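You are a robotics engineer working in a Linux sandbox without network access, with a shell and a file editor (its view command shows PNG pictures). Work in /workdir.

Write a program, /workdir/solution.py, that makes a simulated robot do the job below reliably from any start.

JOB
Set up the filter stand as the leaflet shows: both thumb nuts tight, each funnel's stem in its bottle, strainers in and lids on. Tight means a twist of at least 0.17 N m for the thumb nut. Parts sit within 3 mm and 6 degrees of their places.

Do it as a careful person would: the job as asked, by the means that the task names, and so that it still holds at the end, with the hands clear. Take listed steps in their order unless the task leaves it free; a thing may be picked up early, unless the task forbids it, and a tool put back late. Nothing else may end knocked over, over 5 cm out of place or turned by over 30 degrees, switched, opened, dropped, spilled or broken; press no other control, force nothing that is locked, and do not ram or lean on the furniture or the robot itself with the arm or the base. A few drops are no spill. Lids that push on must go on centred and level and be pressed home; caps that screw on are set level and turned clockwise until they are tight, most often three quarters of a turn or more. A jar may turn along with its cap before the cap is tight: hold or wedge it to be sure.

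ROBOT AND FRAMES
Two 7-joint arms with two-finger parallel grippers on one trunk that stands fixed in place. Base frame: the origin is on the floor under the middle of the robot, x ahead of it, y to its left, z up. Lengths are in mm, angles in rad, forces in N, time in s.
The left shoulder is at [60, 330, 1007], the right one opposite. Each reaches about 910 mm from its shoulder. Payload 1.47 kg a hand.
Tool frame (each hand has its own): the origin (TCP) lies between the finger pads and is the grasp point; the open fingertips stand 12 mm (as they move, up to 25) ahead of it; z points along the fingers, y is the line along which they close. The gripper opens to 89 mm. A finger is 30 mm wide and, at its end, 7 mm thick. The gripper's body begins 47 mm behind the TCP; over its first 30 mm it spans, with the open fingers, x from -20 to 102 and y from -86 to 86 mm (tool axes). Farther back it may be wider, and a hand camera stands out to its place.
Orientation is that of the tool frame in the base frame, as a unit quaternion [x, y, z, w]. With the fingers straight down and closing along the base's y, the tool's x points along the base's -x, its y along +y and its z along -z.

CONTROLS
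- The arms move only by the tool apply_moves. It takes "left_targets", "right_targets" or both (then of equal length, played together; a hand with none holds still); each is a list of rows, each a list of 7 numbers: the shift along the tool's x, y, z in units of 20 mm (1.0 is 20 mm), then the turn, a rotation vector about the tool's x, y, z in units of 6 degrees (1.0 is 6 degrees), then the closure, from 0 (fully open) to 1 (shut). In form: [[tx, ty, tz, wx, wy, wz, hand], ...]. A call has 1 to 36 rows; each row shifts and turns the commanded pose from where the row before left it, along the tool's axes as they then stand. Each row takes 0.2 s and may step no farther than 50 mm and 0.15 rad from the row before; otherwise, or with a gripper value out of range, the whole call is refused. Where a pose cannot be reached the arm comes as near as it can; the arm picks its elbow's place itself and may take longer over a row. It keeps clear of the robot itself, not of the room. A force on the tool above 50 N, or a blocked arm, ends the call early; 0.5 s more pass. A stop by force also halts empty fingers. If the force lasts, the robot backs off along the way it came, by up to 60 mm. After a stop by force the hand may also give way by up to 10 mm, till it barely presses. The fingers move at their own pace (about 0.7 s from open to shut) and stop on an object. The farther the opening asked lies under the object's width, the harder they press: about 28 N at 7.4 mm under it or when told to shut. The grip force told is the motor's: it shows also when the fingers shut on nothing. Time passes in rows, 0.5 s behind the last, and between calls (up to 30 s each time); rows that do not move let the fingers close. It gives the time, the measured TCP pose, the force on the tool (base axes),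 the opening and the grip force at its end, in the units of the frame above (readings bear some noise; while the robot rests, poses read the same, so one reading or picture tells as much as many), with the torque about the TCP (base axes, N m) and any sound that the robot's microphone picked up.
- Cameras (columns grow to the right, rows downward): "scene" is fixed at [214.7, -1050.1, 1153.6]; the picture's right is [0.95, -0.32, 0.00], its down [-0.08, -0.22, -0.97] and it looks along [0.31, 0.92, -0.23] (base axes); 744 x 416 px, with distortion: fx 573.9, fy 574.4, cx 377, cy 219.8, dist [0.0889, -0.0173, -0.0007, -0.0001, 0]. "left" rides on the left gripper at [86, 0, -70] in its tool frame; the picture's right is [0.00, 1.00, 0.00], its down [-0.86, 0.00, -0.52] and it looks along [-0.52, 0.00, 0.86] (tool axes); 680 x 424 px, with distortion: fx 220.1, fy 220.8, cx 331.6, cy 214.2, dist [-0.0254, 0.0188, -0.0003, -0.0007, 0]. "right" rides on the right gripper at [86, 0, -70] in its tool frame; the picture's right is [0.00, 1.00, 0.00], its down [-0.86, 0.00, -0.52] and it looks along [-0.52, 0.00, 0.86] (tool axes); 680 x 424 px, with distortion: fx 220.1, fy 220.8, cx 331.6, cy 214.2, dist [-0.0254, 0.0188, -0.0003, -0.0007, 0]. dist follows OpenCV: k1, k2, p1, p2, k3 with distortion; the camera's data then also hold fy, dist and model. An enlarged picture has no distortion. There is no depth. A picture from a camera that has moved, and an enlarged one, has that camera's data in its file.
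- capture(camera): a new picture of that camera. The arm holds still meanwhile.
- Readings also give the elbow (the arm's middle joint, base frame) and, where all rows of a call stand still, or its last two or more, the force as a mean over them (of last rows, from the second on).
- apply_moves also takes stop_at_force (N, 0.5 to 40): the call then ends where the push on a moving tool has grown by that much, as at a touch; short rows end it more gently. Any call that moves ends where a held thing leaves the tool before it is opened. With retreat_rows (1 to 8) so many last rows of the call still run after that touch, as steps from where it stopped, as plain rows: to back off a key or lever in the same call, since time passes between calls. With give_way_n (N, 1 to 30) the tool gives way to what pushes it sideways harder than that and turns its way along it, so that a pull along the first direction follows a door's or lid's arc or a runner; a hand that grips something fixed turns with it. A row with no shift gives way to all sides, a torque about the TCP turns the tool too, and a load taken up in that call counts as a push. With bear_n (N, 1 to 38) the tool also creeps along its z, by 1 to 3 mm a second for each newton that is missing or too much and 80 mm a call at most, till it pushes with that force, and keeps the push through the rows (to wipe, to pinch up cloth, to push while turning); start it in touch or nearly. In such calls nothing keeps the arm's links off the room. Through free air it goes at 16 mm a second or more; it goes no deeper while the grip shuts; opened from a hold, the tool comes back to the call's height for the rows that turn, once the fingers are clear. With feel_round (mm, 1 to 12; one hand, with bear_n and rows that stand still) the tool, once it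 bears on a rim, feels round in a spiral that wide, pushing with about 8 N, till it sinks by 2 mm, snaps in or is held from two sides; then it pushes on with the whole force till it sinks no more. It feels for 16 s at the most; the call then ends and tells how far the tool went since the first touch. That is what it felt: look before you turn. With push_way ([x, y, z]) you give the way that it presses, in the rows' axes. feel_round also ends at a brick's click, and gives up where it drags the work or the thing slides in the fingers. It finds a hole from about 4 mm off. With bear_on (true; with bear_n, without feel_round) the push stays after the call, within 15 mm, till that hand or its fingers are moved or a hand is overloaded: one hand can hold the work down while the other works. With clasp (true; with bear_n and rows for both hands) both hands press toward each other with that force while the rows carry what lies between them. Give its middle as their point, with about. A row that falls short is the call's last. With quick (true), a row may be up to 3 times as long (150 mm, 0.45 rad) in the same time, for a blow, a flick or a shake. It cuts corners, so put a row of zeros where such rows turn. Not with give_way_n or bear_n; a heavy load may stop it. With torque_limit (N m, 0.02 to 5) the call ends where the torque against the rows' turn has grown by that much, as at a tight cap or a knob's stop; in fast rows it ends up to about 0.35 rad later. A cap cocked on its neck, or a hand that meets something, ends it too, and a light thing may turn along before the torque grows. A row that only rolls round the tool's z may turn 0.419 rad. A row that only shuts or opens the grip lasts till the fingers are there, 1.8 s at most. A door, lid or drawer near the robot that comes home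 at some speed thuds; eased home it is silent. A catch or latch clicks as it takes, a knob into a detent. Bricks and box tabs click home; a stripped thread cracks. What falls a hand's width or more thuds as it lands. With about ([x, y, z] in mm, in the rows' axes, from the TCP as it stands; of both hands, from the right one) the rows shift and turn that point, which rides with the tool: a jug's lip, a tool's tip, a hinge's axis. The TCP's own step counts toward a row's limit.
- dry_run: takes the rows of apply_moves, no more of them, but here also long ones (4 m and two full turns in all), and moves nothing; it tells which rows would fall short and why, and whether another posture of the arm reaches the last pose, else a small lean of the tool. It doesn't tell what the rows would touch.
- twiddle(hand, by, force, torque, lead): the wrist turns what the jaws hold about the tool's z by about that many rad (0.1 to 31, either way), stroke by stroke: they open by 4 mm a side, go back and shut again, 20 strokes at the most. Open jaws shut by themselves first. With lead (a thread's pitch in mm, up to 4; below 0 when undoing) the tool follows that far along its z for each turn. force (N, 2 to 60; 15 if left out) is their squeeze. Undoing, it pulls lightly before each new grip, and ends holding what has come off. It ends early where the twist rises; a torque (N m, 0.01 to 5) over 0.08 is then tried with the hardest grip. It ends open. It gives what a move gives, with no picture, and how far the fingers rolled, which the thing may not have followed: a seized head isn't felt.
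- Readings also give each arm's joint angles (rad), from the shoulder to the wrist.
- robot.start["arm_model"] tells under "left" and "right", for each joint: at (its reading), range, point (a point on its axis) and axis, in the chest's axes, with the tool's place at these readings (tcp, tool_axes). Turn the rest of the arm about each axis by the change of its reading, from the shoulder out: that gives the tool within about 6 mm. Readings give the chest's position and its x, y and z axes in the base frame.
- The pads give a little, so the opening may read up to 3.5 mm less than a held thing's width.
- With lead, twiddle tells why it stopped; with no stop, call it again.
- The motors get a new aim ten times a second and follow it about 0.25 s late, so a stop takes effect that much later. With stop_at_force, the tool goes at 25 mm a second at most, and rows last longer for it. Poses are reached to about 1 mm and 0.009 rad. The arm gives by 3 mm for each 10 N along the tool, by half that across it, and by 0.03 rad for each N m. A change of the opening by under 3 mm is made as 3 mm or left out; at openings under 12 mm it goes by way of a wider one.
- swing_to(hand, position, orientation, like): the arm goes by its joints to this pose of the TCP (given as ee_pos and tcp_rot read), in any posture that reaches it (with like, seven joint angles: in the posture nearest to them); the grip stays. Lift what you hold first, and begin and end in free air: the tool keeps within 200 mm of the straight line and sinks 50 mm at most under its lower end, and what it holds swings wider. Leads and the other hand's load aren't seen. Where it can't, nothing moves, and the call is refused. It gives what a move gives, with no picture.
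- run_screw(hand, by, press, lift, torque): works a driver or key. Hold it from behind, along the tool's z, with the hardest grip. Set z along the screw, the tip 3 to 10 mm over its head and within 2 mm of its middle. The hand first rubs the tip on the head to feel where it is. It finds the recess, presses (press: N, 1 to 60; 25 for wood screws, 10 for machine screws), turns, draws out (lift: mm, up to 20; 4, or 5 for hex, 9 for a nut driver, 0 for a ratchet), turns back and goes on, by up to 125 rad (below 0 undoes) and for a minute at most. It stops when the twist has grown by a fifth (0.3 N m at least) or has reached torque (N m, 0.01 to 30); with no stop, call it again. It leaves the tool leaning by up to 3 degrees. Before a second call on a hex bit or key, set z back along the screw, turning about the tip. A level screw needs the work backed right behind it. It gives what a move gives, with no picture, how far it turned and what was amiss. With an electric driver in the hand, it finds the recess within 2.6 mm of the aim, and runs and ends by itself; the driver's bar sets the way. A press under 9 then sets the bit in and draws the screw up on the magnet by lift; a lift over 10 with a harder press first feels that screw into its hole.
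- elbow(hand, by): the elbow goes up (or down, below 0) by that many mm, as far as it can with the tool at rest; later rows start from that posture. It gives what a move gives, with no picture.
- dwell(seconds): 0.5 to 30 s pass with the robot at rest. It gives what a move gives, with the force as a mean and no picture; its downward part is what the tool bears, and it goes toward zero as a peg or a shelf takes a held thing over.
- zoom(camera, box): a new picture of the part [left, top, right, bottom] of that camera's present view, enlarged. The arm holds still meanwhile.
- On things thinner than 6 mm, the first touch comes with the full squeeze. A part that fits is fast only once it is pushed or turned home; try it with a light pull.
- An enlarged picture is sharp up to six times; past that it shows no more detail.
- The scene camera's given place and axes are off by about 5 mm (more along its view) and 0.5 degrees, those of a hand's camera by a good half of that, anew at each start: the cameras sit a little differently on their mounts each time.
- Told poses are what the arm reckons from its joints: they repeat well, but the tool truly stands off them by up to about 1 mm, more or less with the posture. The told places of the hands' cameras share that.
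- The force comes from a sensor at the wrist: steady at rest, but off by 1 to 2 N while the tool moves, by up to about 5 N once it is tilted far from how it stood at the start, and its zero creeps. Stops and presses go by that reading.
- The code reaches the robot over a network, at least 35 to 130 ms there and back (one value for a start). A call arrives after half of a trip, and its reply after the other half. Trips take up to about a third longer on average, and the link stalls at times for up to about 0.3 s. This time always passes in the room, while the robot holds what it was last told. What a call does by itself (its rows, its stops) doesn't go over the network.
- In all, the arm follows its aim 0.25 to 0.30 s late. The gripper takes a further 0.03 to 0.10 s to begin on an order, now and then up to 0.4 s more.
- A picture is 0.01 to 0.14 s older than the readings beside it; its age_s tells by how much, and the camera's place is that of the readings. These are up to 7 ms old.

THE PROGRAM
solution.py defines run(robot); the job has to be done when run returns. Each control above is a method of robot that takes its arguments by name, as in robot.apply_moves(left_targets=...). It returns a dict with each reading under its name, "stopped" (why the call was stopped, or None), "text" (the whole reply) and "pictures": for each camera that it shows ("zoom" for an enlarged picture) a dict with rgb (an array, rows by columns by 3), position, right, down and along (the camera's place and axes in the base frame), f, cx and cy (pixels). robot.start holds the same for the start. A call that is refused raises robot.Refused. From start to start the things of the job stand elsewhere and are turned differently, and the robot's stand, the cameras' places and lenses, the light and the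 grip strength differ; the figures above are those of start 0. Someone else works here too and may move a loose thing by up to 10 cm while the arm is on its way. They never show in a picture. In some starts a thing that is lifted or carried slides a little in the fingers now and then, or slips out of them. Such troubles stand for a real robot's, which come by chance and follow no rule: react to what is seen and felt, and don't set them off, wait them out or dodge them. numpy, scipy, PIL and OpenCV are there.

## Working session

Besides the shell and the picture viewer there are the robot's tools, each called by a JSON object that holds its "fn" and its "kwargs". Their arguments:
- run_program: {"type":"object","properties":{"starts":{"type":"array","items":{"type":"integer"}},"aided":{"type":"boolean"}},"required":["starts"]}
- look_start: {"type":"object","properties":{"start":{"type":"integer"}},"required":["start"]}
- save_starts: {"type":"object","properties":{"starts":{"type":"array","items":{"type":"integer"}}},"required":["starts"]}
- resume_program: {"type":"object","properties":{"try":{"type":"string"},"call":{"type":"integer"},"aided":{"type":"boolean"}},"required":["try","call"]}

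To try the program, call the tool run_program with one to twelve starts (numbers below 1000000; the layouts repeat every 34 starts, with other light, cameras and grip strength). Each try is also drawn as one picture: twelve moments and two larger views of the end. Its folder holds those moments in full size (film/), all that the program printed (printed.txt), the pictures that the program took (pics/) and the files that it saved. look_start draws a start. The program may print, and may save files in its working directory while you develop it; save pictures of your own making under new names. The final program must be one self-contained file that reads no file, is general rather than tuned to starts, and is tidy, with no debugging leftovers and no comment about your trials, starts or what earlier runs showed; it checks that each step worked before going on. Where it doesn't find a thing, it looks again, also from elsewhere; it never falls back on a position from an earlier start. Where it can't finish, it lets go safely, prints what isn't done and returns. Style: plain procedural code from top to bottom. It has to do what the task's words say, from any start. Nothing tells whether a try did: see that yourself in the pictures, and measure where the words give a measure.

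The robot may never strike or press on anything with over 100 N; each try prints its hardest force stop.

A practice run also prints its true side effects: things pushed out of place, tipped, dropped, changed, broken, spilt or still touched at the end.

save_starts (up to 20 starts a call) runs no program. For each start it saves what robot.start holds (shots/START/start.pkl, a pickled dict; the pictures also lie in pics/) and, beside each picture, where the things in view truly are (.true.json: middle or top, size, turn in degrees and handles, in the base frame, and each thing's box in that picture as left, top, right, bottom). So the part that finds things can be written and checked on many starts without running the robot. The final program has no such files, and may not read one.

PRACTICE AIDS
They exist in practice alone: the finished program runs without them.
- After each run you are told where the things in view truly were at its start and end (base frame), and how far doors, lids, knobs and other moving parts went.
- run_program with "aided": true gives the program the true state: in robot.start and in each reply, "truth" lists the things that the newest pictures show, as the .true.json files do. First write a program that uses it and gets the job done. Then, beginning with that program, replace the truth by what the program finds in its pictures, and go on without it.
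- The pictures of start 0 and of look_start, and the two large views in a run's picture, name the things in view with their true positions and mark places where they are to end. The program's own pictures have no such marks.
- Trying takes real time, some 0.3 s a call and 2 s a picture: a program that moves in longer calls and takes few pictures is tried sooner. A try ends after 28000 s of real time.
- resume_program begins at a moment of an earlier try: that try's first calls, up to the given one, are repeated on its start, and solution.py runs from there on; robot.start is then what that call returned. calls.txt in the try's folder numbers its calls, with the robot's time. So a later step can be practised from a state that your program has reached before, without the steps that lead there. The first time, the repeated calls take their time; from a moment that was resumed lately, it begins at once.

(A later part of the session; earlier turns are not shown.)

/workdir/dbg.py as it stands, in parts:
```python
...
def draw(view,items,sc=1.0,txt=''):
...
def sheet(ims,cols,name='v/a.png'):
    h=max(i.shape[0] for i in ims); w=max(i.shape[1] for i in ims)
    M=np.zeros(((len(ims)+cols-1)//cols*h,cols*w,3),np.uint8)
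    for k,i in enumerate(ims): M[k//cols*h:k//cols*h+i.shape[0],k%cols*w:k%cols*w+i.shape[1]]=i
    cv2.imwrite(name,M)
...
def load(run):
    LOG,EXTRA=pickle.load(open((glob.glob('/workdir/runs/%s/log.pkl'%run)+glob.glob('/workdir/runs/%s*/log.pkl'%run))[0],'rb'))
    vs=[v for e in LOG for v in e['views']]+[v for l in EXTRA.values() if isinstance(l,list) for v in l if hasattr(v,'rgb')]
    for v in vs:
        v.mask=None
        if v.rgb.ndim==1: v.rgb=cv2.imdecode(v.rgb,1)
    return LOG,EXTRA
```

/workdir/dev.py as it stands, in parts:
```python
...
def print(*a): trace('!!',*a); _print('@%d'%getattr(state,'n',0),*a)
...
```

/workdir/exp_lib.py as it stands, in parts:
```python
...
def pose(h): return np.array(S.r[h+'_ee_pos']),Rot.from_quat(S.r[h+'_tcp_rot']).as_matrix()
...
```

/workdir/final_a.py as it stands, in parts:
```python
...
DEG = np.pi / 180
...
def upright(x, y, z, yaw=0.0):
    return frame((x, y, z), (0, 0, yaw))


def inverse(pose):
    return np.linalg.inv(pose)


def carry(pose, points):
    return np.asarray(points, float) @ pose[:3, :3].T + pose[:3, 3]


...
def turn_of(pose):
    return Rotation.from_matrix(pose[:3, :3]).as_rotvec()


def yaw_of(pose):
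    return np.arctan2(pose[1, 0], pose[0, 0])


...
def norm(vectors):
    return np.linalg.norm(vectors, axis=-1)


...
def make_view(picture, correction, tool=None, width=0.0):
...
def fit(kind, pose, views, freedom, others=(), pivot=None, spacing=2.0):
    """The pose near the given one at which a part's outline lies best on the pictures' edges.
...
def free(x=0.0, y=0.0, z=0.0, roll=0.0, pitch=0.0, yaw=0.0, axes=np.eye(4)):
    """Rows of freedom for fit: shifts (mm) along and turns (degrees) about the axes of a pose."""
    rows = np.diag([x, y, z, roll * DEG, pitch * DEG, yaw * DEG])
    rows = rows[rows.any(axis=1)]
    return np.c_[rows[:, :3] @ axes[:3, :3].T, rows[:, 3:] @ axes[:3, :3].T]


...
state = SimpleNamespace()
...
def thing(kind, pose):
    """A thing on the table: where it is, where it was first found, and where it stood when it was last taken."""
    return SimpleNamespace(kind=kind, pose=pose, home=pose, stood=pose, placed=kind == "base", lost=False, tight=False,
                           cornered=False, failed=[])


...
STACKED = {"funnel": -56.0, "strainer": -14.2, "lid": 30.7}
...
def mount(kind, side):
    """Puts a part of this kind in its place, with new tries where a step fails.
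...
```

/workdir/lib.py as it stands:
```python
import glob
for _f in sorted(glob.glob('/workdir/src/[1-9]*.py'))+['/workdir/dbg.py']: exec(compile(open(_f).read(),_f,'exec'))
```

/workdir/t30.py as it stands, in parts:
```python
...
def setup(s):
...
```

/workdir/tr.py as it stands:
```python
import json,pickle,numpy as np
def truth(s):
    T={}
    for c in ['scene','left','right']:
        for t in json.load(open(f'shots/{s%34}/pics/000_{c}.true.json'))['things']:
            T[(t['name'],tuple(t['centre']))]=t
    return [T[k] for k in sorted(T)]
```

```bash
cd /workdir; cat > ends.txt <<'EOF'
214 617 200 176 B 618 200 b 653 197 582 203 f 582 202 653 196 s 582 202 654 196 l 582 203 655 197
210 577 82 -79 B 576 82 b 570 119 584 47 f 583 46 569 117 s 570 117 583 46 l 569 116 583 46
187 669 3 106 B 670 2 b 680 -32 660 38 f 679 -32 660 37 s 660 37 680 -32 l 661 37 680 -32
173 636 29 67 B 637 29 b 651 62 623 -3 f 624 -4 652 62 s 624 -4 651 62 l 623 -4 652 62
201 679 -25 -11 B 678 -24 b 715 -31 644 -18 f 713 -31 643 -18 s 643 -17 714 -31 l 714 -30 643 -17
222 630 87 -168 B 630 87 b 596 79 665 95 f 596 80 665 94 s 596 80 666 94 l 666 94 595 80
223 618 -95 161 B 618 -94 b 585 -83 654 -106 f 584 -82 652 -106 s 585 -82 652 -105 l 585 -83 652 -106
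224 608 107 -93 B 609 108 b 611 143 607 72 f 607 72 611 143 s 607 72 611 143 l 608 71 612 144
225 666 -60 -38 B 666 -60 b 639 -37 695 -82 f 693 -82 637 -38 s 638 -37 693 -81 l 638 -38 694 -82
226 648 -103 0 B 647 -103 b 685 -102 613 -103 f 612 -103 684 -102 s 612 -103 683 -102 l 612 -103 684 -102
227 552 -13 -89 B 552 -13 b 552 24 553 -49 f 551 23 552 -49 s 552 23 552 -49 l 552 23 552 -49
228 665 46 6 B 666 46 b 701 49 630 43 f 629 41 701 50 s 630 42 701 50 l 630 41 702 49
230 581 2 -92 B 581 2 b 580 -34 583 38 f 580 -34 583 38 s 580 -34 582 37 l 583 38 581 -35
231 621 -96 2 B 620 -96 b 586 -97 658 -95 f 585 -97 656 -94 s 586 -97 655 -94 l 657 -94 585 -97
232 613 147 -91 B 614 147 b 613 110 614 183 f 614 183 613 110 s 613 111 614 183 l 615 111 615 182
233 618 83 -153 B 618 83 b 652 99 587 67 f 586 67 651 99 s 651 99 587 66 l 588 65 651 98
234 630 8 -87 B 629 9 b 628 44 632 -28 f 628 44 631 -28 s 632 -28 628 44 l 633 -28 628 45
235 679 -25 -11 B 678 -24 b 715 -31 644 -18 f 714 -31 644 -18 s 643 -18 714 -31 l 713 -31 644 -18
EOF
cat > ends.py <<'EOF'
import numpy as np,sys
R={k:[] for k in 'bfsl'}; H={k:[] for k in 'fsl'}
for l in open(sys.argv[1]):
    w=l.split(); c=np.array(w[1:3],float); a=np.radians(float(w[3])); ax=c+36*np.outer((-1,1),(np.cos(a),np.sin(a)))
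    B=np.array(w[5:7],float)-c; s=w[0]+' bridge %.1f'%np.hypot(*B)
    for k in 'bfsl':
        i=w.index(k); p=np.array(w[i+1:i+5],float).reshape(2,2)
        d=np.array([q-ax[np.linalg.norm(ax-q,axis=1).argmin()] for q in p]); R[k]+=list(d)
        if k in H: H[k]+=list(d-B)
        s+='  %s %.1f %.1f'%(k,*np.linalg.norm(d,axis=1))
    print(s)
for n,D in (('base',R),('bridge',H)):
  for k,d in D.items(): d=np.array(d); print(n,k,'mean',d.mean(0).round(2),'sd',d.std(0).round(2),'max %.1f'%np.linalg.norm(d,axis=1).max())
EOF
python3 ends.py ends.txt; for s in 214 173 222; do grep -v '^   #' runs/066_start$s/trace.txt | sed -n '/===== lid/,$p' | grep -E 'grip|look_back|inhand|depth|offc|look_at_seat' | cut -c1-150; done | head -80
```

```text
214 bridge 1.0  b 0.5 1.0  f 1.0 1.5  s 1.0 1.8  l 1.0 2.1
210 bridge 1.0  b 1.7 0.4  f 1.1 1.2  s 0.4 1.1  l 1.8 1.1
187 bridge 1.4  b 1.1 1.0  f 0.4 1.1  s 1.1 1.1  l 2.0 1.1
173 bridge 1.0  b 0.9 1.6  f 2.1 1.9  s 2.1 0.9  l 1.1 1.9
201 bridge 1.4  b 1.1 0.4  f 1.6 0.7  s 1.3 0.9  l 1.9 1.3
222 bridge 0.0  b 1.3 0.6  f 1.3 0.5  s 1.3 0.9  l 0.9 0.5
223 bridge 1.0  b 1.1 2.1  f 1.3 0.7  s 1.6 1.7  l 1.1 0.7
224 bridge 1.4  b 1.1 1.3  f 1.3 1.1  s 1.3 1.1  l 1.9 2.4
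225 bridge 0.0  b 1.6 0.7  f 1.4 0.7  s 0.9 1.8  l 0.4 0.4
226 bridge 1.0  b 1.4 1.0  f 0.0 1.0  s 0.0 1.4  l 0.0 1.0
227 bridge 0.0  b 1.2 0.4  f 0.4 0.6  s 0.6 0.6  l 0.6 0.6
228 bridge 1.0  b 0.8 1.1  f 1.3 0.3  s 0.8 0.3  l 1.5 1.4
230 bridge 0.0  b 0.3 0.7  f 0.3 0.7  s 0.3 1.0  l 0.7 1.6
231 bridge 1.0  b 1.0 1.1  f 0.3 1.2  s 1.0 2.1  l 0.7 0.3
232 bridge 1.0  b 1.2 0.4  f 0.4 1.2  s 0.6 0.4  l 2.6 1.7
233 bridge 0.0  b 2.0 1.1  f 0.4 1.0  s 1.0 1.3  l 2.7 1.6
234 bridge 1.4  b 0.1 0.1  f 0.1 0.9  s 0.1 0.1  l 1.1 1.1
235 bridge 1.4  b 1.1 0.4  f 0.9 0.4  s 0.7 0.9  l 1.6 0.4
base b mean [0.72 0.25] sd [0.51 0.57] max 2.1
base f mean [0.08 0.03] sd [0.82 0.6 ] max 2.1
base s mean [0.28 0.14] sd [0.84 0.69] max 2.1
base l mean [ 0.64 -0.03] sd [0.99 0.79] max 2.7
bridge f mean [ 0.08 -0.19] sd [0.71 0.57] max 1.7
bridge s mean [ 0.28 -0.08] sd [0.7  0.61] max 2.0
bridge l mean [ 0.64 -0.25] sd [0.65 0.67] max 2.7
 grip left w 14 tilt 0 along 0 head -70 -20 from [424.38 276.27 740.  ] r[0. 0. 0.] rest None 4.7s
 inhand [-0.85  2.04  0.1 ] [-0.62 -0.1  -0.  ]
  fit195 @347 look_at_seat strainer [652.49 194.5  880.53] r[  0.     0.   -20.19] d [ 0.2 -0.   0. ] s 0.55 w 0.39
  fit196 @347 look_at_seat strainer [652.49 194.51 880.53] r[  0.     0.   -20.19] d [ 0.2 -0.   0. ] s 0.55 w 0.39
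 depth [ 0.49 -0.45 -0.48]
  fit199 @358 look_back lid [653.73 194.75 925.53] r[ 0.    0.   49.86] d [1.1 0.4 0. ] s 0.68 w 0.50
  fit200 @358 look_back lid [653.57 194.78 925.18] r[-0.18  0.07 49.86] d [ 1.   0.5 -0.4] s 0.70 w 0.52
 offcentre lid [0.68 0.34 0.  ] 0.8
 grip left w 14 tilt 0 along 0 head 30 -20 from [456.78 365.57 740.  ] r[0. 0. 0.] rest None 3.2s
 inhand [ 0.83  1.79 -0.06] [-0.18  0.21 -0.  ]
  fit211 @374 look_at_seat strainer [581.28 200.65 879.96] r[ 0.    0.   40.55] d [ 1.1 -0.1  0. ] s 0.54 w 0.36
  fit212 @374 look_at_seat strainer [581.28 200.66 879.96] r[ 0.    0.   40.55] d [ 1.1 -0.1  0. ] s 0.54 w 0.36
 depth [ 1.1  -1.14  0.04]
  fit215 @384 look_back lid [579.79 200.1  925.07] r[  0.     0.   -49.61] d [-2.7 -0.4  0. ] s 0.75 w 0.57
  fit216 @384 look_back lid [579.79 200.07 925.09] r[ -0.13   0.01 -49.61] d [-2.7 -0.4  0. ] s 0.76 w 0.57
 offcentre lid [-1.55 -0.19  0.  ] 1.6
 grip left w 14 tilt 8 along 0 head -15 -20 from [579.79 200.1  925.07] r[  0.     0.   -49.61] rest None 2.8s
 inhand [0.09 1.85 0.1 ] [-0.72 -0.07  0.  ]
  fit227 @395 look_at_seat strainer [580.92 199.68 880.1 ] r[ 0.    0.   40.56] d [-0.7 -1.   0. ] s 0.58 w 0.39
  fit228 @395 look_at_seat strainer [580.92 199.68 880.1 ] r[ 0.    0.   40.56] d [-0.7 -1.   0. ] s 0.58 w 0.39
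 depth [ 1.32 -0.84  0.55]
  fit231 @404 look_back lid [580.49 200.74 924.86] r[  0.     0.   -55.34] d [-1.1  1.   0. ] s 0.72 w 0.52
  fit232 @404 look_back lid [580.54 200.68 925.03] r[ -0.2   -0.04 -55.34] d [-1.1  0.9  0.2] s 0.72 w 0.52
 offcentre lid [-0.69  0.2   0.  ] 0.7
 grip left w 14 tilt 8 along 0 head 0 -23 from [740.69 316.6  740.  ] r[0. 0. 0.] rest None 1.6s
 inhand [ 0.98  0.4  -1.68] [ 0.09  0.05 -0.  ]
  fit188 @323 look_at_seat strainer [650.31  62.95 879.83] r[ 0.    0.   17.37] d [0.1 0.1 0. ] s 0.54 w 0.36
  fit189 @323 look_at_seat strainer [650.31  62.95 879.83] r[ 0.    0.   17.37] d [0.1 0.1 0. ] s 0.54 w 0.36
 depth [ 0.46 -0.19 -0.33]
  fit192 @335 look_back lid [650.76  62.63 924.89] r[  0.     0.   -23.03] d [0.6 0.  0. ] s 0.66 w 0.48
  fit193 @335 look_back lid [650.58  62.74 924.37] r[  0.25  -0.01 -23.03] d [ 0.4  0.1 -0.5] s 0.69 w 0.51
 offcentre lid [ 0.66 -0.25  0.  ] 0.7
 grip left w 14 tilt 8 along 0 head -10 -38 from [451.58 341.44 740.  ] r[0. 0. 0.] rest None 3.1s
 inhand [0.67 0.81 0.08] [-0.03 -0.11 -0.  ]
  fit204 @356 look_at_seat strainer [622.94  -3.14 880.19] r[  -0.     -0.   -112.98] d [ 0.1 -0.1  0. ] s 0.63 w 0.43
  fit205 @356 look_at_seat strainer [622.94  -3.14 880.19] r[  -0.     -0.   -112.98] d [ 0.1 -0.1  0. ] s 0.63 w 0.43
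 depth [-0.27  0.02 -0.68]
  fit208 @365 look_back lid [622.71  -3.28 925.17] r[  0.    0.  -27.9] d [-0.2 -0.1  0. ] s 0.64 w 0.46
  fit209 @365 look_back lid [622.5   -3.08 924.41] r[  0.14  -0.05 -27.9 ] d [-0.4  0.1 -0.8] s 0.72 w 0.54
 offcentre lid [ 0.2  -0.18  0.  ] 0.3
 grip left w 14 tilt 8 along 0 head -50 -19 from [451.9  214.66 740.  ] r[0. 0. 0.] rest None 5.4s
 inhand [-0.6   0.62  0.36] [-0.15 -0.09  0.  ]
  fit200 @374 look_at_seat strainer [666.43  92.47 879.2 ] r[  -0.    -0.  -108.8] d [ 0.1 -0.1  0. ] s 0.64 w 0.45
  fit201 @374 look_at_seat strainer [666.43  92.47 879.2 ] r[  -0.    -0.  -108.8] d [ 0.1 -0.1  0. ] s 0.64 w 0.45
 depth [-0.14  0.05 -0.33]
  fit204 @385 look_back lid [667.23  92.83 924.54] r[ 0.    0.   31.28] d [0.6 0.7 0. ] s 0.58 w 0.40
  fit205 @385 look_back lid [666.84  92.91 923.49] r[-0.07  0.08 31.28] d [ 0.2  0.8 -1. ] s 0.71 w 0.52
 offcentre lid [1.15 0.07 0.  ] 1.2
 grip left w 14 tilt 0 along 0 head 15 -19 from [480.45 345.   740.  ] r[0. 0. 0.] rest None 2.3s
 inhand [-0.94  0.87  0.31] [-0.33  0.15 -0.  ]
  fit216 @401 look_at_seat strainer [597.33  78.94 878.64] r[ 0.    0.   -8.05] d [0.4 0.1 0. ] s 0.57 w 0.39
  fit217 @401 look_at_seat strainer [597.33  78.94 878.64] r[ 0.    0.   -8.05] d [0.4 0.1 0. ] s 0.57 w 0.39
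 depth [ 0.77 -0.22 -0.05]
  fit220 @411 look_back lid [596.15  78.83 923.75] r[  0.    0.  -33.7] d [-1.2  0.3  0. ] s 0.70 w 0.53
  fit221 @411 look_back lid [596.02  78.86 923.52] r[  0.    -0.01 -33.7 ] d [-1.3  0.3 -0.2] s 0.71 w 0.53
 offcentre lid [0.21 0.32 0.  ] 0.4
```

```bash
cd /workdir; ls runs/068_start233/pics | grep png | tail -22 | tr '\n' ' '; ls runs/068_start232/pics | grep png | tail -22 | tr '\n' ' '; cat runs/068_start233/pics/$(ls runs/068_start233/pics | grep json | tail -1); tail -62 runs/068_start233/calls.txt | awk '{printf "%s:%s ",$1,$4}'; cat mont.py
```

```text
631_zoom.png 635_zoom.png 638_zoom.png 644_zoom.png 645_zoom.png 646_zoom.png 653_zoom.png 654_zoom.png 659_zoom.png 662_zoom.png 669_zoom.png 670_zoom.png 671_zoom.png 683_zoom.png 684_zoom.png 688_zoom.png 691_zoom.png 695_zoom.png 696_zoom.png 697_zoom.png 707_zoom.png 708_zoom.png 626_zoom.png 630_zoom.png 633_zoom.png 639_zoom.png 640_zoom.png 641_zoom.png 652_zoom.png 653_zoom.png 655_zoom.png 658_zoom.png 664_zoom.png 665_zoom.png 666_zoom.png 675_zoom.png 676_zoom.png 680_zoom.png 683_zoom.png 688_zoom.png 689_zoom.png 690_zoom.png 698_zoom.png 699_zoom.png {"position": [642.6, 31.7, 1095.5], "right": [-0.5395, -0.842, 0.0021], "down": [-0.8123, 0.5211, 0.2619], "along": [-0.2215, 0.1396, -0.9651], "f": 1121.0, "cx": 340.1, "cy": 108.1, "age_s": 0.039}596:apply_moves 597:apply_moves 598:zoom 599:zoom 600:apply_moves 601:swing_to 602:swing_to 603:apply_moves 604:zoom 605:apply_moves 606:apply_moves 607:zoom 608:apply_moves 609:apply_moves 610:apply_moves 611:swing_to 612:apply_moves 613:zoom 614:zoom 615:zoom 616:apply_moves 617:apply_moves 618:apply_moves 619:apply_moves 620:apply_moves 621:apply_moves 622:apply_moves 623:apply_moves 624:apply_moves 625:apply_moves 626:apply_moves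 627:zoom 628:zoom 629:apply_moves 630:swing_to 631:apply_moves 632:zoom 633:apply_moves 634:apply_moves 635:zoom 636:apply_moves 637:apply_moves 638:apply_moves 639:zoom 640:zoom 641:zoom 642:apply_moves 643:apply_moves 644:apply_moves 645:apply_moves 646:apply_moves 647:apply_moves 648:apply_moves 649:apply_moves 650:apply_moves 651:zoom 652:zoom 653:apply_moves 654:swing_to 655:swing_to 656:swing_to 657:apply_moves import cv2,sys,numpy as np
out=sys.argv[1]; cols=int(sys.argv[2]); sc=float(sys.argv[3]); fs=sys.argv[4:]
ims=[cv2.imread(f) for f in fs]
ims=[cv2.resize(i,None,fx=sc,fy=sc,interpolation=cv2.INTER_AREA if sc<1 else cv2.INTER_CUBIC) for i in ims]
h=max(i.shape[0] for i in ims); w=max(i.shape[1] for i in ims)
rows=(len(ims)+cols-1)//cols
M=np.zeros((rows*h,cols*w,3),np.uint8)
for k,i in enumerate(ims):
    cv2.putText(i,fs[k][-30:],(3,12),0,0.4,(0,255,255),1)
    M[k//cols*h:k//cols*h+i.shape[0],k%cols*w:k%cols*w+i.shape[1]]=i
cv2.imwrite(out,M)
```

```bash
cd /workdir; cat > t75.py <<'EOF'
exec(open('t30.py').read().split("if __name__")[0])
import json
from PIL import Image
def pic(run,n):
    f='runs/%s/pics/%03d_zoom'%(run,n); d=json.load(open(f+'.json')); d['rgb']=np.array(Image.open(f+'.png').convert('RGB')); return d
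ims=[]
for run,base,pairs,lids in (('068_start233',(618,83,-153),((683,684),(707,708)),((588,65),(651,98))),('068_start232',(614,147,-91),((675,676),(698,699)),((615,111),(615,182)))):
    setup(int(run[-3:])%34); hand='left'
    ns=sorted(int(f[-12:-9]) for f in glob.glob('runs/%s/pics/*_zoom.png'%run))
    def view(n,w=88.8):
        v=make_view(pic(run,n),state.correction[hand],width=w); v.hand=hand; v.tool=v.told@inverse(state.mount[hand]); return v
    state.correction[hand]=np.eye(4); vs=[view(n) for n in ns[:2]]; tool,cam=vs[0].tool,vs[0].told
    for v in vs: v.tool=None
    seen,sc,_=fit("fingers", tool, vs, free(4, 4, 9, 0, 0.5, 0.5, cam), pivot=carry(tool, (0, 0, 10)),spacing=0.7)
    state.correction[hand]=inverse(cam)@tool@inverse(seen)@cam; print(run,'cal',sc)
    for a,b in pairs:
        va,vb=view(a,23),view(b,23); B=upright(*base[:2],892.5,base[2]*DEG)
        holes=carry(B,[(-36,0,0),(36,0,0)])
        oth=[thing(k,upright(*h[:2],892.5+STACKED[k])) for h in holes for k in ('funnel','strainer')]
        Bf,s,_=fit('bridge',B,[va],free(4,4,3,yaw=0.6),oth); holes=carry(Bf,[(-36,0,0),(36,0,0)])
        L=min(lids,key=lambda l:norm(l-vb.tool[:2,3])); h=holes[norm(holes[:,:2]-L).argmin()]
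        Lf,s2,_=fit('lid',upright(*L,h[2]+30.7),[vb],free(5,5,8,6,6))
        print(a,'bridge',Bf[:3,3].round(2),round(yaw_of(Bf)/DEG,2),'%.2f'%s,'hole',h.round(2),'lid',Lf[:3,3].round(2),(turn_of(Lf)/DEG).round(2),'%.2f'%s2,'true',L,'cam',vb.pose[:3,3].round())
        ims+=[draw(va,[('bridge',Bf,oth)],1,''),draw(vb,[('lid',Lf,[])],1,'')]
sheet(ims,2)
EOF
python3 t75.py
```

```text
068_start233 cal 0.8404656692902936
683 bridge [620.15  81.45 893.49] -152.94 0.38 hole [652.21  97.83 893.49] lid [652.3   97.41 923.34] [-0.17  0.08  0.  ] 0.61 true (651, 98) cam [ 712.   78. 1098.]
707 bridge [619.95  81.89 893.  ] -152.97 0.43 hole [587.88  65.53 893.  ] lid [588.83  64.62 923.09] [-0.06  0.01  0.  ] 0.61 true (588, 65) cam [ 644.   31. 1097.]
068_start232 cal 0.8149969926366347
675 bridge [613.64 146.29 893.46] -90.74 0.53 hole [614.1  182.29 893.46] lid [614.22 181.65 923.32] [-0.21 -0.33 -0.  ] 0.68 true (615, 182) cam [ 698.  154. 1079.]
698 bridge [613.34 146.92 893.07] -90.7 0.53 hole [612.91 110.93 893.07] lid [613.42 110.56 923.34] [-0.15 -0.31 -0.  ] 0.69 true (615, 111) cam [ 698.   82. 1079.]
```

View /workdir/v/a.png

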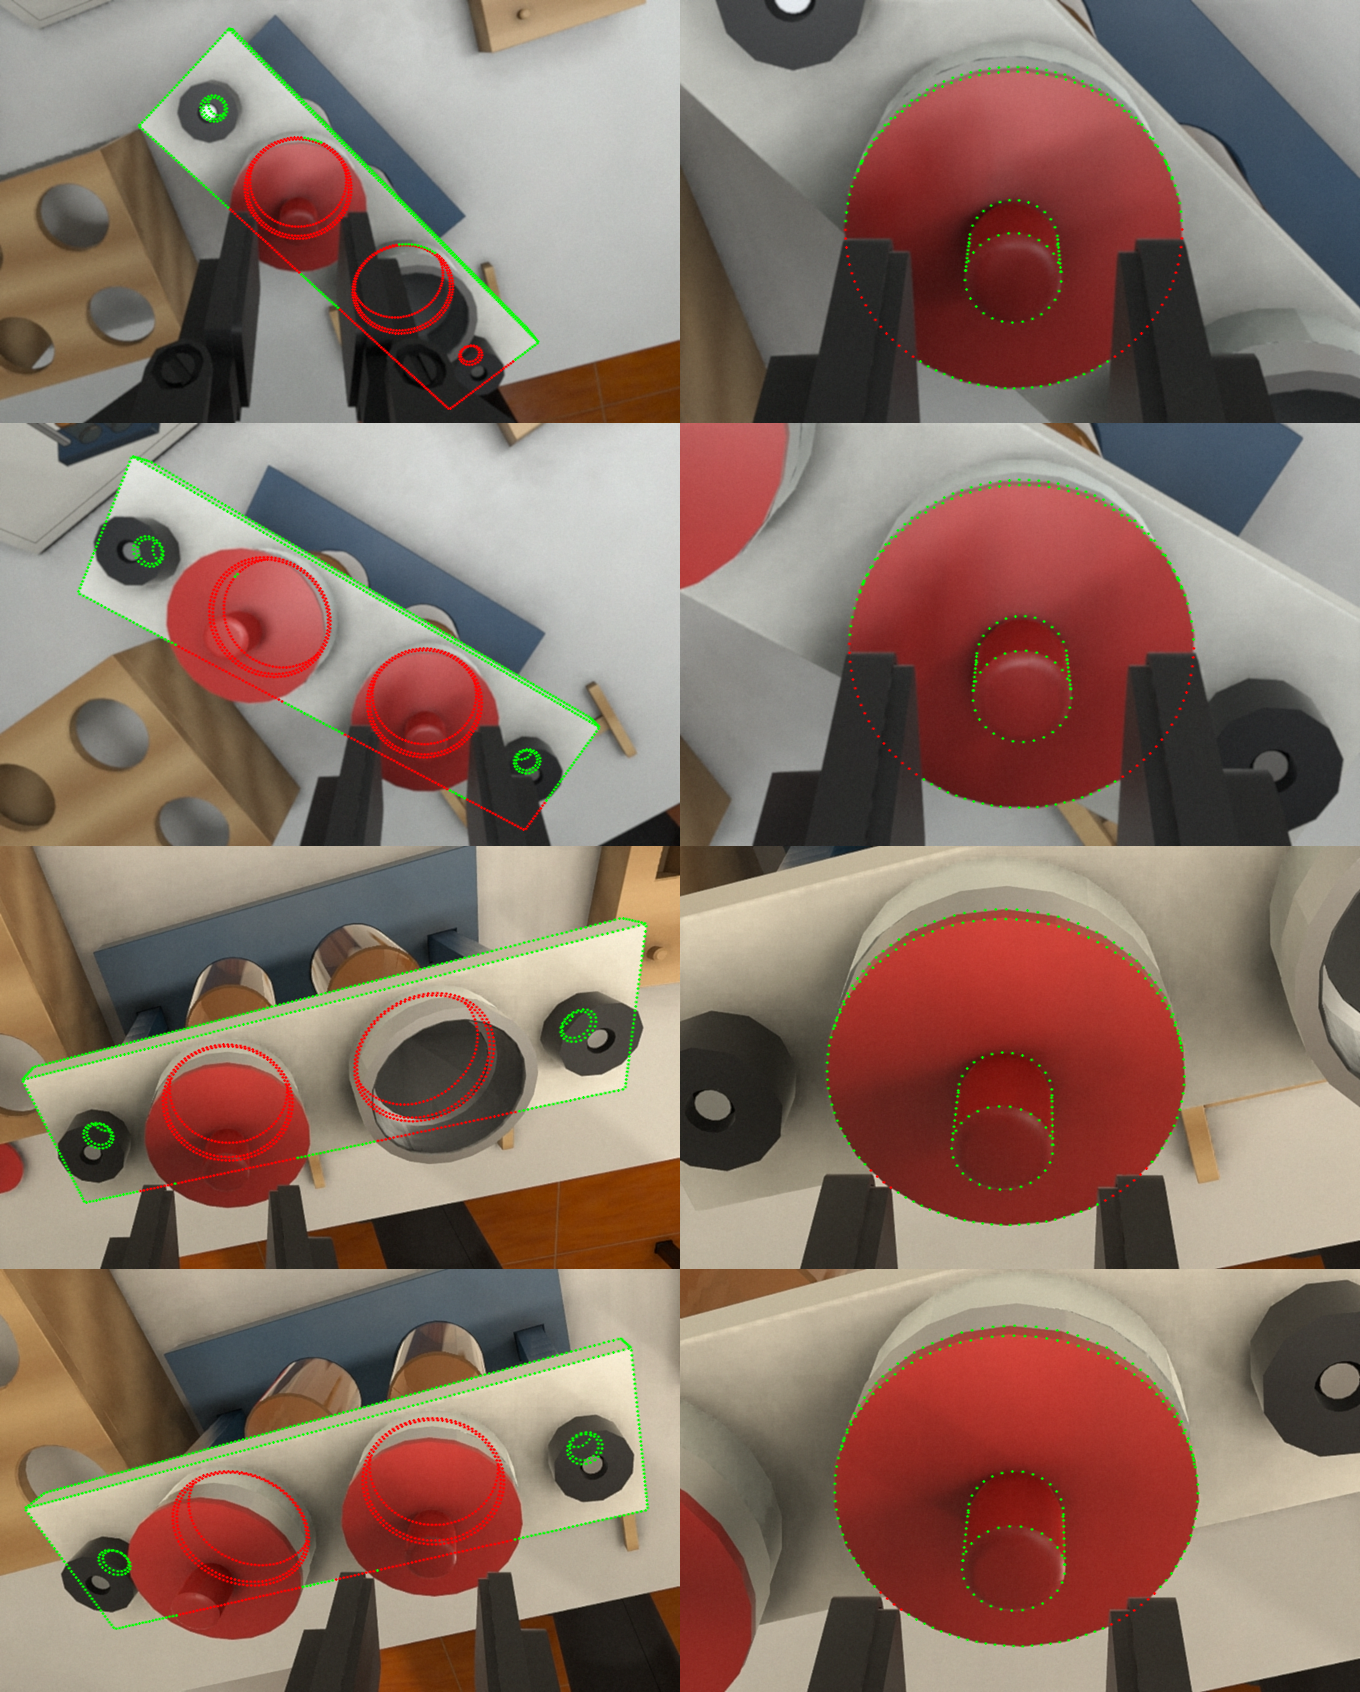

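{"fn": "run_program", "kwargs": {"starts": [236,237,238,239,263,280]}}

```text
start 236: the program ran to its end; ended at 1105 s after 641 calls; force stops 0; side effects: none; picture: runs/069_start236/film.png
truly, at the start (base frame, mm): filter stand base middle [731.0, -65.0, 752.0], turned -79.0 degrees; funnel bridge middle [474.0, -14.0, 756.0], turned -94.0 degrees; square post middle [657.0, -231.0, 831.0], turned -90.0 degrees; catch bottle middle [470.0, -306.0, 786.0], turned -96.0 degrees; plastic funnel middle [709.0, 366.0, 781.0], turned -72.0 degrees; cone strainer middle [489.0, 251.0, 765.0], turned -125.0 degrees; strainer lid middle [612.0, -67.0, 754.0], turned -168.0 degrees; square post middle [658.0, -291.0, 831.0], turned -90.0 degrees; catch bottle middle [565.0, -148.0, 786.0], turned -150.0 degrees; plastic funnel middle [801.0, 253.0, 781.0], turned 180.0 degrees; cone strainer middle [597.0, 59.0, 765.0], turned -23.0 degrees; strainer lid middle [471.0, 161.0, 754.0], turned -9.0 degrees; thumb nut middle [610.0, -231.0, 772.0], turned -90.0 degrees; thumb nut middle [611.0, -291.0, 772.0], turned -90.0 degrees; bridge rest middle [474.0, -14.0, 745.0], turned -94.0 degrees; post block middle [636.0, -261.0, 756.0], turned -90.0 degrees
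truly, at the end (base frame, mm): filter stand base middle [731.0, -65.0, 752.0], turned -79.0 degrees; funnel bridge middle [731.0, -65.0, 899.0], turned -79.0 degrees; square post middle [748.0, -151.0, 831.0], turned 11.0 degrees; catch bottle middle [725.0, -29.0, 804.0], turned -55.0 degrees; plastic funnel middle [724.0, -29.0, 878.0], turned -111.0 degrees; cone strainer middle [724.0, -30.0, 904.0], turned -116.0 degrees; strainer lid middle [739.0, -100.0, 938.0], turned 148.0 degrees; square post middle [714.0, 21.0, 831.0], turned -81.0 degrees; catch bottle middle [739.0, -100.0, 804.0], turned -147.0 degrees; plastic funnel middle [737.0, -100.0, 878.0], turned 145.0 degrees; cone strainer middle [738.0, -100.0, 904.0], turned -83.0 degrees; strainer lid middle [724.0, -28.0, 938.0], turned -27.0 degrees; thumb nut middle [748.0, -151.0, 911.0], turned -72.0 degrees; thumb nut middle [714.0, 21.0, 911.0], turned -65.0 degrees; tube connector middle [470.0, -513.0, 746.0], turned 180.0 degrees; tube connector middle [507.0, -491.0, 746.0], turned 180.0 degrees
With a bottle: the bottle is not where it was seen.
The filter stand is set up.

start 237: the program ran to its end; ended at 1014 s after 617 calls; force stops 0; side effects: none; picture: runs/069_start237/film.png
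truly, at the start (base frame, mm): filter stand base middle [567.0, 32.0, 752.0], turned -134.0 degrees; funnel bridge middle [365.0, 29.0, 756.0], turned 96.0 degrees; square post middle [656.0, -160.0, 831.0], turned -76.0 degrees; catch bottle middle [388.0, -171.0, 786.0], turned -115.0 degrees; plastic funnel middle [631.0, 294.0, 791.0], turned -86.0 degrees; cone strainer middle [454.0, 299.0, 765.0], turned -11.0 degrees; strainer lid middle [334.0, 323.0, 754.0], turned 90.0 degrees; square post middle [670.0, -218.0, 831.0], turned -76.0 degrees; catch bottle middle [549.0, -307.0, 786.0], turned 153.0 degrees; plastic funnel middle [637.0, 214.0, 791.0], turned -86.0 degrees; cone strainer middle [557.0, 208.0, 803.0], turned -86.0 degrees; strainer lid middle [424.0, 215.0, 754.0], turned -154.0 degrees; thumb nut middle [610.0, -171.0, 772.0], turned -76.0 degrees; thumb nut middle [625.0, -229.0, 772.0], turned -76.0 degrees; bridge rest middle [372.0, -6.0, 745.0], turned -89.0 degrees; funnel rack middle [594.0, 251.0, 779.0], turned -86.0 degrees
truly, at the end (base frame, mm): filter stand base middle [567.0, 32.0, 752.0], turned -134.0 degrees; funnel bridge middle [568.0, 33.0, 899.0], turned 46.0 degrees; square post middle [628.0, 96.0, 831.0], turned 46.0 degrees; catch bottle middle [593.0, 59.0, 804.0], turned -64.0 degrees; plastic funnel middle [543.0, 7.0, 878.0], turned -33.0 degrees; cone strainer middle [544.0, 7.0, 904.0], turned -14.0 degrees; strainer lid middle [544.0, 7.0, 938.0], turned 56.0 degrees; square post middle [506.0, -31.0, 831.0], turned -46.0 degrees; catch bottle middle [542.0, 7.0, 804.0], turned -141.0 degrees; plastic funnel middle [593.0, 59.0, 878.0], turned -29.0 degrees; cone strainer middle [593.0, 59.0, 904.0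], turned -71.0 degrees; strainer lid middle [593.0, 59.0, 938.0], turned -104.0 degrees; thumb nut middle [628.0, 96.0, 911.0], turned -23.0 degrees; thumb nut middle [506.0, -31.0, 911.0], turned -27.0 degrees; citrus feed bottle middle [575.0, -455.0, 795.0], turned -90.0 degrees; tube connector middle [444.0, -459.0, 746.0], turned 180.0 degrees
The filter stand is set up.

start 238: the program ran to its end; ended at 1144 s after 674 calls; force stops 0; side effects: none; picture: runs/069_start238/film.png
truly, at the start (base frame, mm): filter stand base middle [625.0, -41.0, 752.0], turned -99.0 degrees; funnel bridge middle [488.0, -21.0, 756.0], turned 92.0 degrees; square post middle [763.0, -267.0, 831.0], turned -95.0 degrees; catch bottle middle [472.0, -190.0, 786.0], turned 127.0 degrees; plastic funnel middle [751.0, 33.0, 781.0], turned -13.0 degrees; cone strainer middle [590.0, 302.0, 765.0], turned -148.0 degrees; strainer lid middle [477.0, 322.0, 754.0], turned -69.0 degrees; square post middle [757.0, -327.0, 831.0], turned -95.0 degrees; catch bottle middle [596.0, -205.0, 786.0], turned -145.0 degrees; plastic funnel middle [775.0, 171.0, 791.0], turned -99.0 degrees; cone strainer middle [696.0, 184.0, 803.0], turned -99.0 degrees; strainer lid middle [461.0, 233.0, 754.0], turned 99.0 degrees; thumb nut middle [716.0, -263.0, 772.0], turned -95.0 degrees; thumb nut middle [710.0, -323.0, 772.0], turned -95.0 degrees; post block middle [738.0, -295.0, 756.0], turned -95.0 degrees; citrus feed bottle middle [675.0, -505.0, 795.0], turned -90.0 degrees
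truly, at the end (base frame, mm): filter stand base middle [625.0, -41.0, 752.0], turned -99.0 degrees; funnel bridge middle [625.0, -41.0, 899.0], turned 81.0 degrees; square post middle [638.0, 46.0, 831.0], turned -9.0 degrees; catch bottle middle [620.0, -76.0, 804.0], turned 92.0 degrees; plastic funnel middle [631.0, -5.0, 878.0], turned -77.0 degrees; cone strainer middle [620.0, -76.0, 904.0], turned 171.0 degrees; strainer lid middle [620.0, -76.0, 938.0], turned -83.0 degrees; square post middle [611.0, -127.0, 831.0], turned -10.0 degrees; catch bottle middle [631.0, -5.0, 804.0], turned -179.0 degrees; plastic funnel middle [619.0, -76.0, 878.0], turned -167.0 degrees; cone strainer middle [632.0, -5.0, 904.0], turned -143.0 degrees; strainer lid middle [632.0, -5.0, 938.0], turned 52.0 degrees; thumb nut middle [638.0, 46.0, 911.0], turned -29.0 degrees; thumb nut middle [611.0, -127.0, 911.0], turned -25.0 degrees; tube connector middle [470.0, -513.0, 746.0], turned 180.0 degrees; tube connector middle [507.0, -491.0, 746.0], turned 180.0 degrees
The filter stand is set up.

start 239: the program ran to its end; ended at 1047 s after 651 calls; force stops 0; side effects: none; picture: runs/069_start239/film.png
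truly, at the start (base frame, mm): filter stand base middle [679.0, -57.0, 752.0], turned 168.0 degrees; funnel bridge middle [497.0, -161.0, 751.0], turned -91.0 degrees; square post middle [702.0, -169.0, 831.0], turned -91.0 degrees; catch bottle middle [488.0, -319.0, 786.0], turned -25.0 degrees; plastic funnel middle [605.0, 73.0, 781.0], turned 176.0 degrees; cone strainer middle [635.0, 427.0, 765.0], turned -166.0 degrees; strainer lid middle [546.0, 393.0, 754.0], turned 101.0 degrees; square post middle [701.0, -229.0, 831.0], turned -91.0 degrees; catch bottle middle [781.0, -276.0, 786.0], turned -78.0 degrees; plastic funnel middle [472.0, 248.0, 781.0], turned -26.0 degrees; cone strainer middle [736.0, 91.0, 765.0], turned -172.0 degrees; strainer lid middle [465.0, 139.0, 754.0], turned -90.0 degrees; thumb nut middle [655.0, -168.0, 772.0], turned -91.0 degrees; thumb nut middle [654.0, -228.0, 772.0], turned -91.0 degrees; funnel rack middle [660.0, 250.0, 779.0], turned -90.0 degrees; bridge rest middle [500.0, 0.0, 745.0], turned -90.0 degrees
truly, at the end (base frame, mm): filter stand base middle [679.0, -57.0, 752.0], turned 168.0 degrees; funnel bridge middle [678.0, -57.0, 899.0], turned -11.0 degrees; square post middle [765.0, -75.0, 831.0], turned 168.0 degrees; catch bottle middle [644.0, -50.0, 804.0], turned -38.0 degrees; plastic funnel middle [714.0, -64.0, 878.0], turned -140.0 degrees; cone strainer middle [643.0, -50.0, 904.0], turned 171.0 degrees; strainer lid middle [644.0, -51.0, 938.0], turned 101.0 degrees; square post middle [592.0, -39.0, 831.0], turned -104.0 degrees; catch bottle middle [714.0, -64.0, 804.0], turned -73.0 degrees; plastic funnel middle [644.0, -50.0, 878.0], turned -92.0 degrees; cone strainer middle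 [714.0, -64.0, 904.0], turned 146.0 degrees; strainer lid middle [714.0, -65.0, 938.0], turned -126.0 degrees; thumb nut middle [765.0, -75.0, 911.0], turned -100.0 degrees; thumb nut middle [592.0, -39.0, 911.0], turned -30.0 degrees; tube connector middle [470.0, -463.0, 746.0], turned 180.0 degrees; tube connector middle [507.0, -441.0, 746.0], turned 180.0 degrees
With a bottle: the bottle is not where it was seen.
The filter stand is set up.

start 263: the program ran to its end; ended at 1069 s after 661 calls; force stops 0; side effects: none; picture: runs/069_start263/film.png
truly, at the start (base frame, mm): filter stand base middle [647.0, -42.0, 752.0], turned -94.0 degrees; funnel bridge middle [494.0, -68.0, 756.0], turned -101.0 degrees; square post middle [722.0, -227.0, 831.0], turned -110.0 degrees; catch bottle middle [495.0, -371.0, 786.0], turned -37.0 degrees; plastic funnel middle [651.0, 224.0, 791.0], turned -87.0 degrees; cone strainer middle [783.0, 125.0, 765.0], turned -15.0 degrees; strainer lid middle [476.0, 240.0, 754.0], turned -100.0 degrees; square post middle [702.0, -283.0, 831.0], turned -110.0 degrees; catch bottle middle [782.0, -105.0, 786.0], turned 139.0 degrees; plastic funnel middle [760.0, 43.0, 781.0], turned -16.0 degrees; cone strainer middle [463.0, 123.0, 765.0], turned -142.0 degrees; strainer lid middle [468.0, 347.0, 754.0], turned -134.0 degrees; thumb nut middle [678.0, -211.0, 772.0], turned -110.0 degrees; thumb nut middle [657.0, -267.0, 772.0], turned -110.0 degrees; funnel rack middle [613.0, 182.0, 779.0], turned -87.0 degrees; bridge rest middle [494.0, -68.0, 745.0], turned -101.0 degrees
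truly, at the end (base frame, mm): filter stand base middle [647.0, -42.0, 752.0], turned -94.0 degrees; funnel bridge middle [648.0, -42.0, 899.0], turned -94.0 degrees; square post middle [654.0, 46.0, 831.0], turned -94.0 degrees; catch bottle middle [645.0, -77.0, 804.0], turned 24.0 degrees; plastic funnel middle [645.0, -78.0, 878.0], turned -140.0 degrees; cone strainer middle [650.0, -6.0, 904.0], turned -55.0 degrees; strainer lid middle [651.0, -6.0, 938.0], turned -105.0 degrees; square post middle [640.0, -129.0, 831.0], turned -7.0 degrees; catch bottle middle [651.0, -6.0, 804.0], turned 175.0 degrees; plastic funnel middle [650.0, -7.0, 878.0], turned -71.0 degrees; cone strainer middle [646.0, -77.0, 904.0], turned -97.0 degrees; strainer lid middle [646.0, -77.0, 938.0], turned -144.0 degrees; thumb nut middle [654.0, 46.0, 911.0], turned -86.0 degrees; thumb nut middle [640.0, -129.0, 911.0], turned -73.0 degrees; tube connector middle [470.0, -513.0, 746.0], turned 180.0 degrees; tube connector middle [507.0, -491.0, 746.0], turned 180.0 degrees
The filter stand is set up.

start 280: the program ran to its end; ended at 1060 s after 634 calls; force stops 0; side effects: none; picture: runs/069_start280/film.png
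truly, at the start (base frame, mm): filter stand base middle [657.0, -46.0, 752.0], turned -85.0 degrees; funnel bridge middle [519.0, -34.0, 756.0], turned -71.0 degrees; square post middle [720.0, -236.0, 831.0], turned -123.0 degrees; catch bottle middle [533.0, -191.0, 786.0], turned 74.0 degrees; plastic funnel middle [703.0, 221.0, 791.0], turned -97.0 degrees; cone strainer middle [516.0, 264.0, 765.0], turned -105.0 degrees; strainer lid middle [491.0, 182.0, 754.0], turned 167.0 degrees; square post middle [687.0, -286.0, 831.0], turned -123.0 degrees; catch bottle middle [846.0, -363.0, 786.0], turned 129.0 degrees; plastic funnel middle [694.0, 141.0, 791.0], turned -97.0 degrees; cone strainer middle [761.0, 26.0, 765.0], turned 81.0 degrees; strainer lid middle [589.0, 368.0, 754.0], turned 124.0 degrees; thumb nut middle [681.0, -210.0, 772.0], turned -123.0 degrees; thumb nut middle [648.0, -260.0, 772.0], turned -123.0 degrees; funnel rack middle [659.0, 186.0, 779.0], turned -97.0 degrees; bridge rest middle [512.0, -53.0, 745.0], turned -85.0 degrees
truly, at the end (base frame, mm): filter stand base middle [657.0, -46.0, 752.0], turned -85.0 degrees; funnel bridge middle [657.0, -45.0, 899.0], turned -85.0 degrees; square post middle [665.0, -134.0, 831.0], turned -176.0 degrees; catch bottle middle [661.0, -82.0, 804.0], turned 9.0 degrees; plastic funnel middle [654.0, -9.0, 878.0], turned -156.0 degrees; cone strainer middle [654.0, -10.0, 904.0], turned -118.0 degrees; strainer lid middle [660.0, -81.0, 938.0], turned 136.0 degrees; square post middle [650.0, 41.0, 831.0], turned -88.0 degrees; catch bottle middle [655.0, -10.0, 804.0], turned 53.0 degrees; plastic funnel middle [660.0, -81.0, 878.0], turned -136.0 degrees; cone strainer middle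 [660.0, -81.0, 904.0], turned 98.0 degrees; strainer lid middle [655.0, -10.0, 938.0], turned 105.0 degrees; thumb nut middle [665.0, -134.0, 911.0], turned -132.0 degrees; thumb nut middle [650.0, 41.0, 911.0], turned -59.0 degrees; tube connector middle [470.0, -513.0, 746.0], turned 180.0 degrees; tube connector middle [507.0, -491.0, 746.0], turned 180.0 degrees
The filter stand is set up.
```

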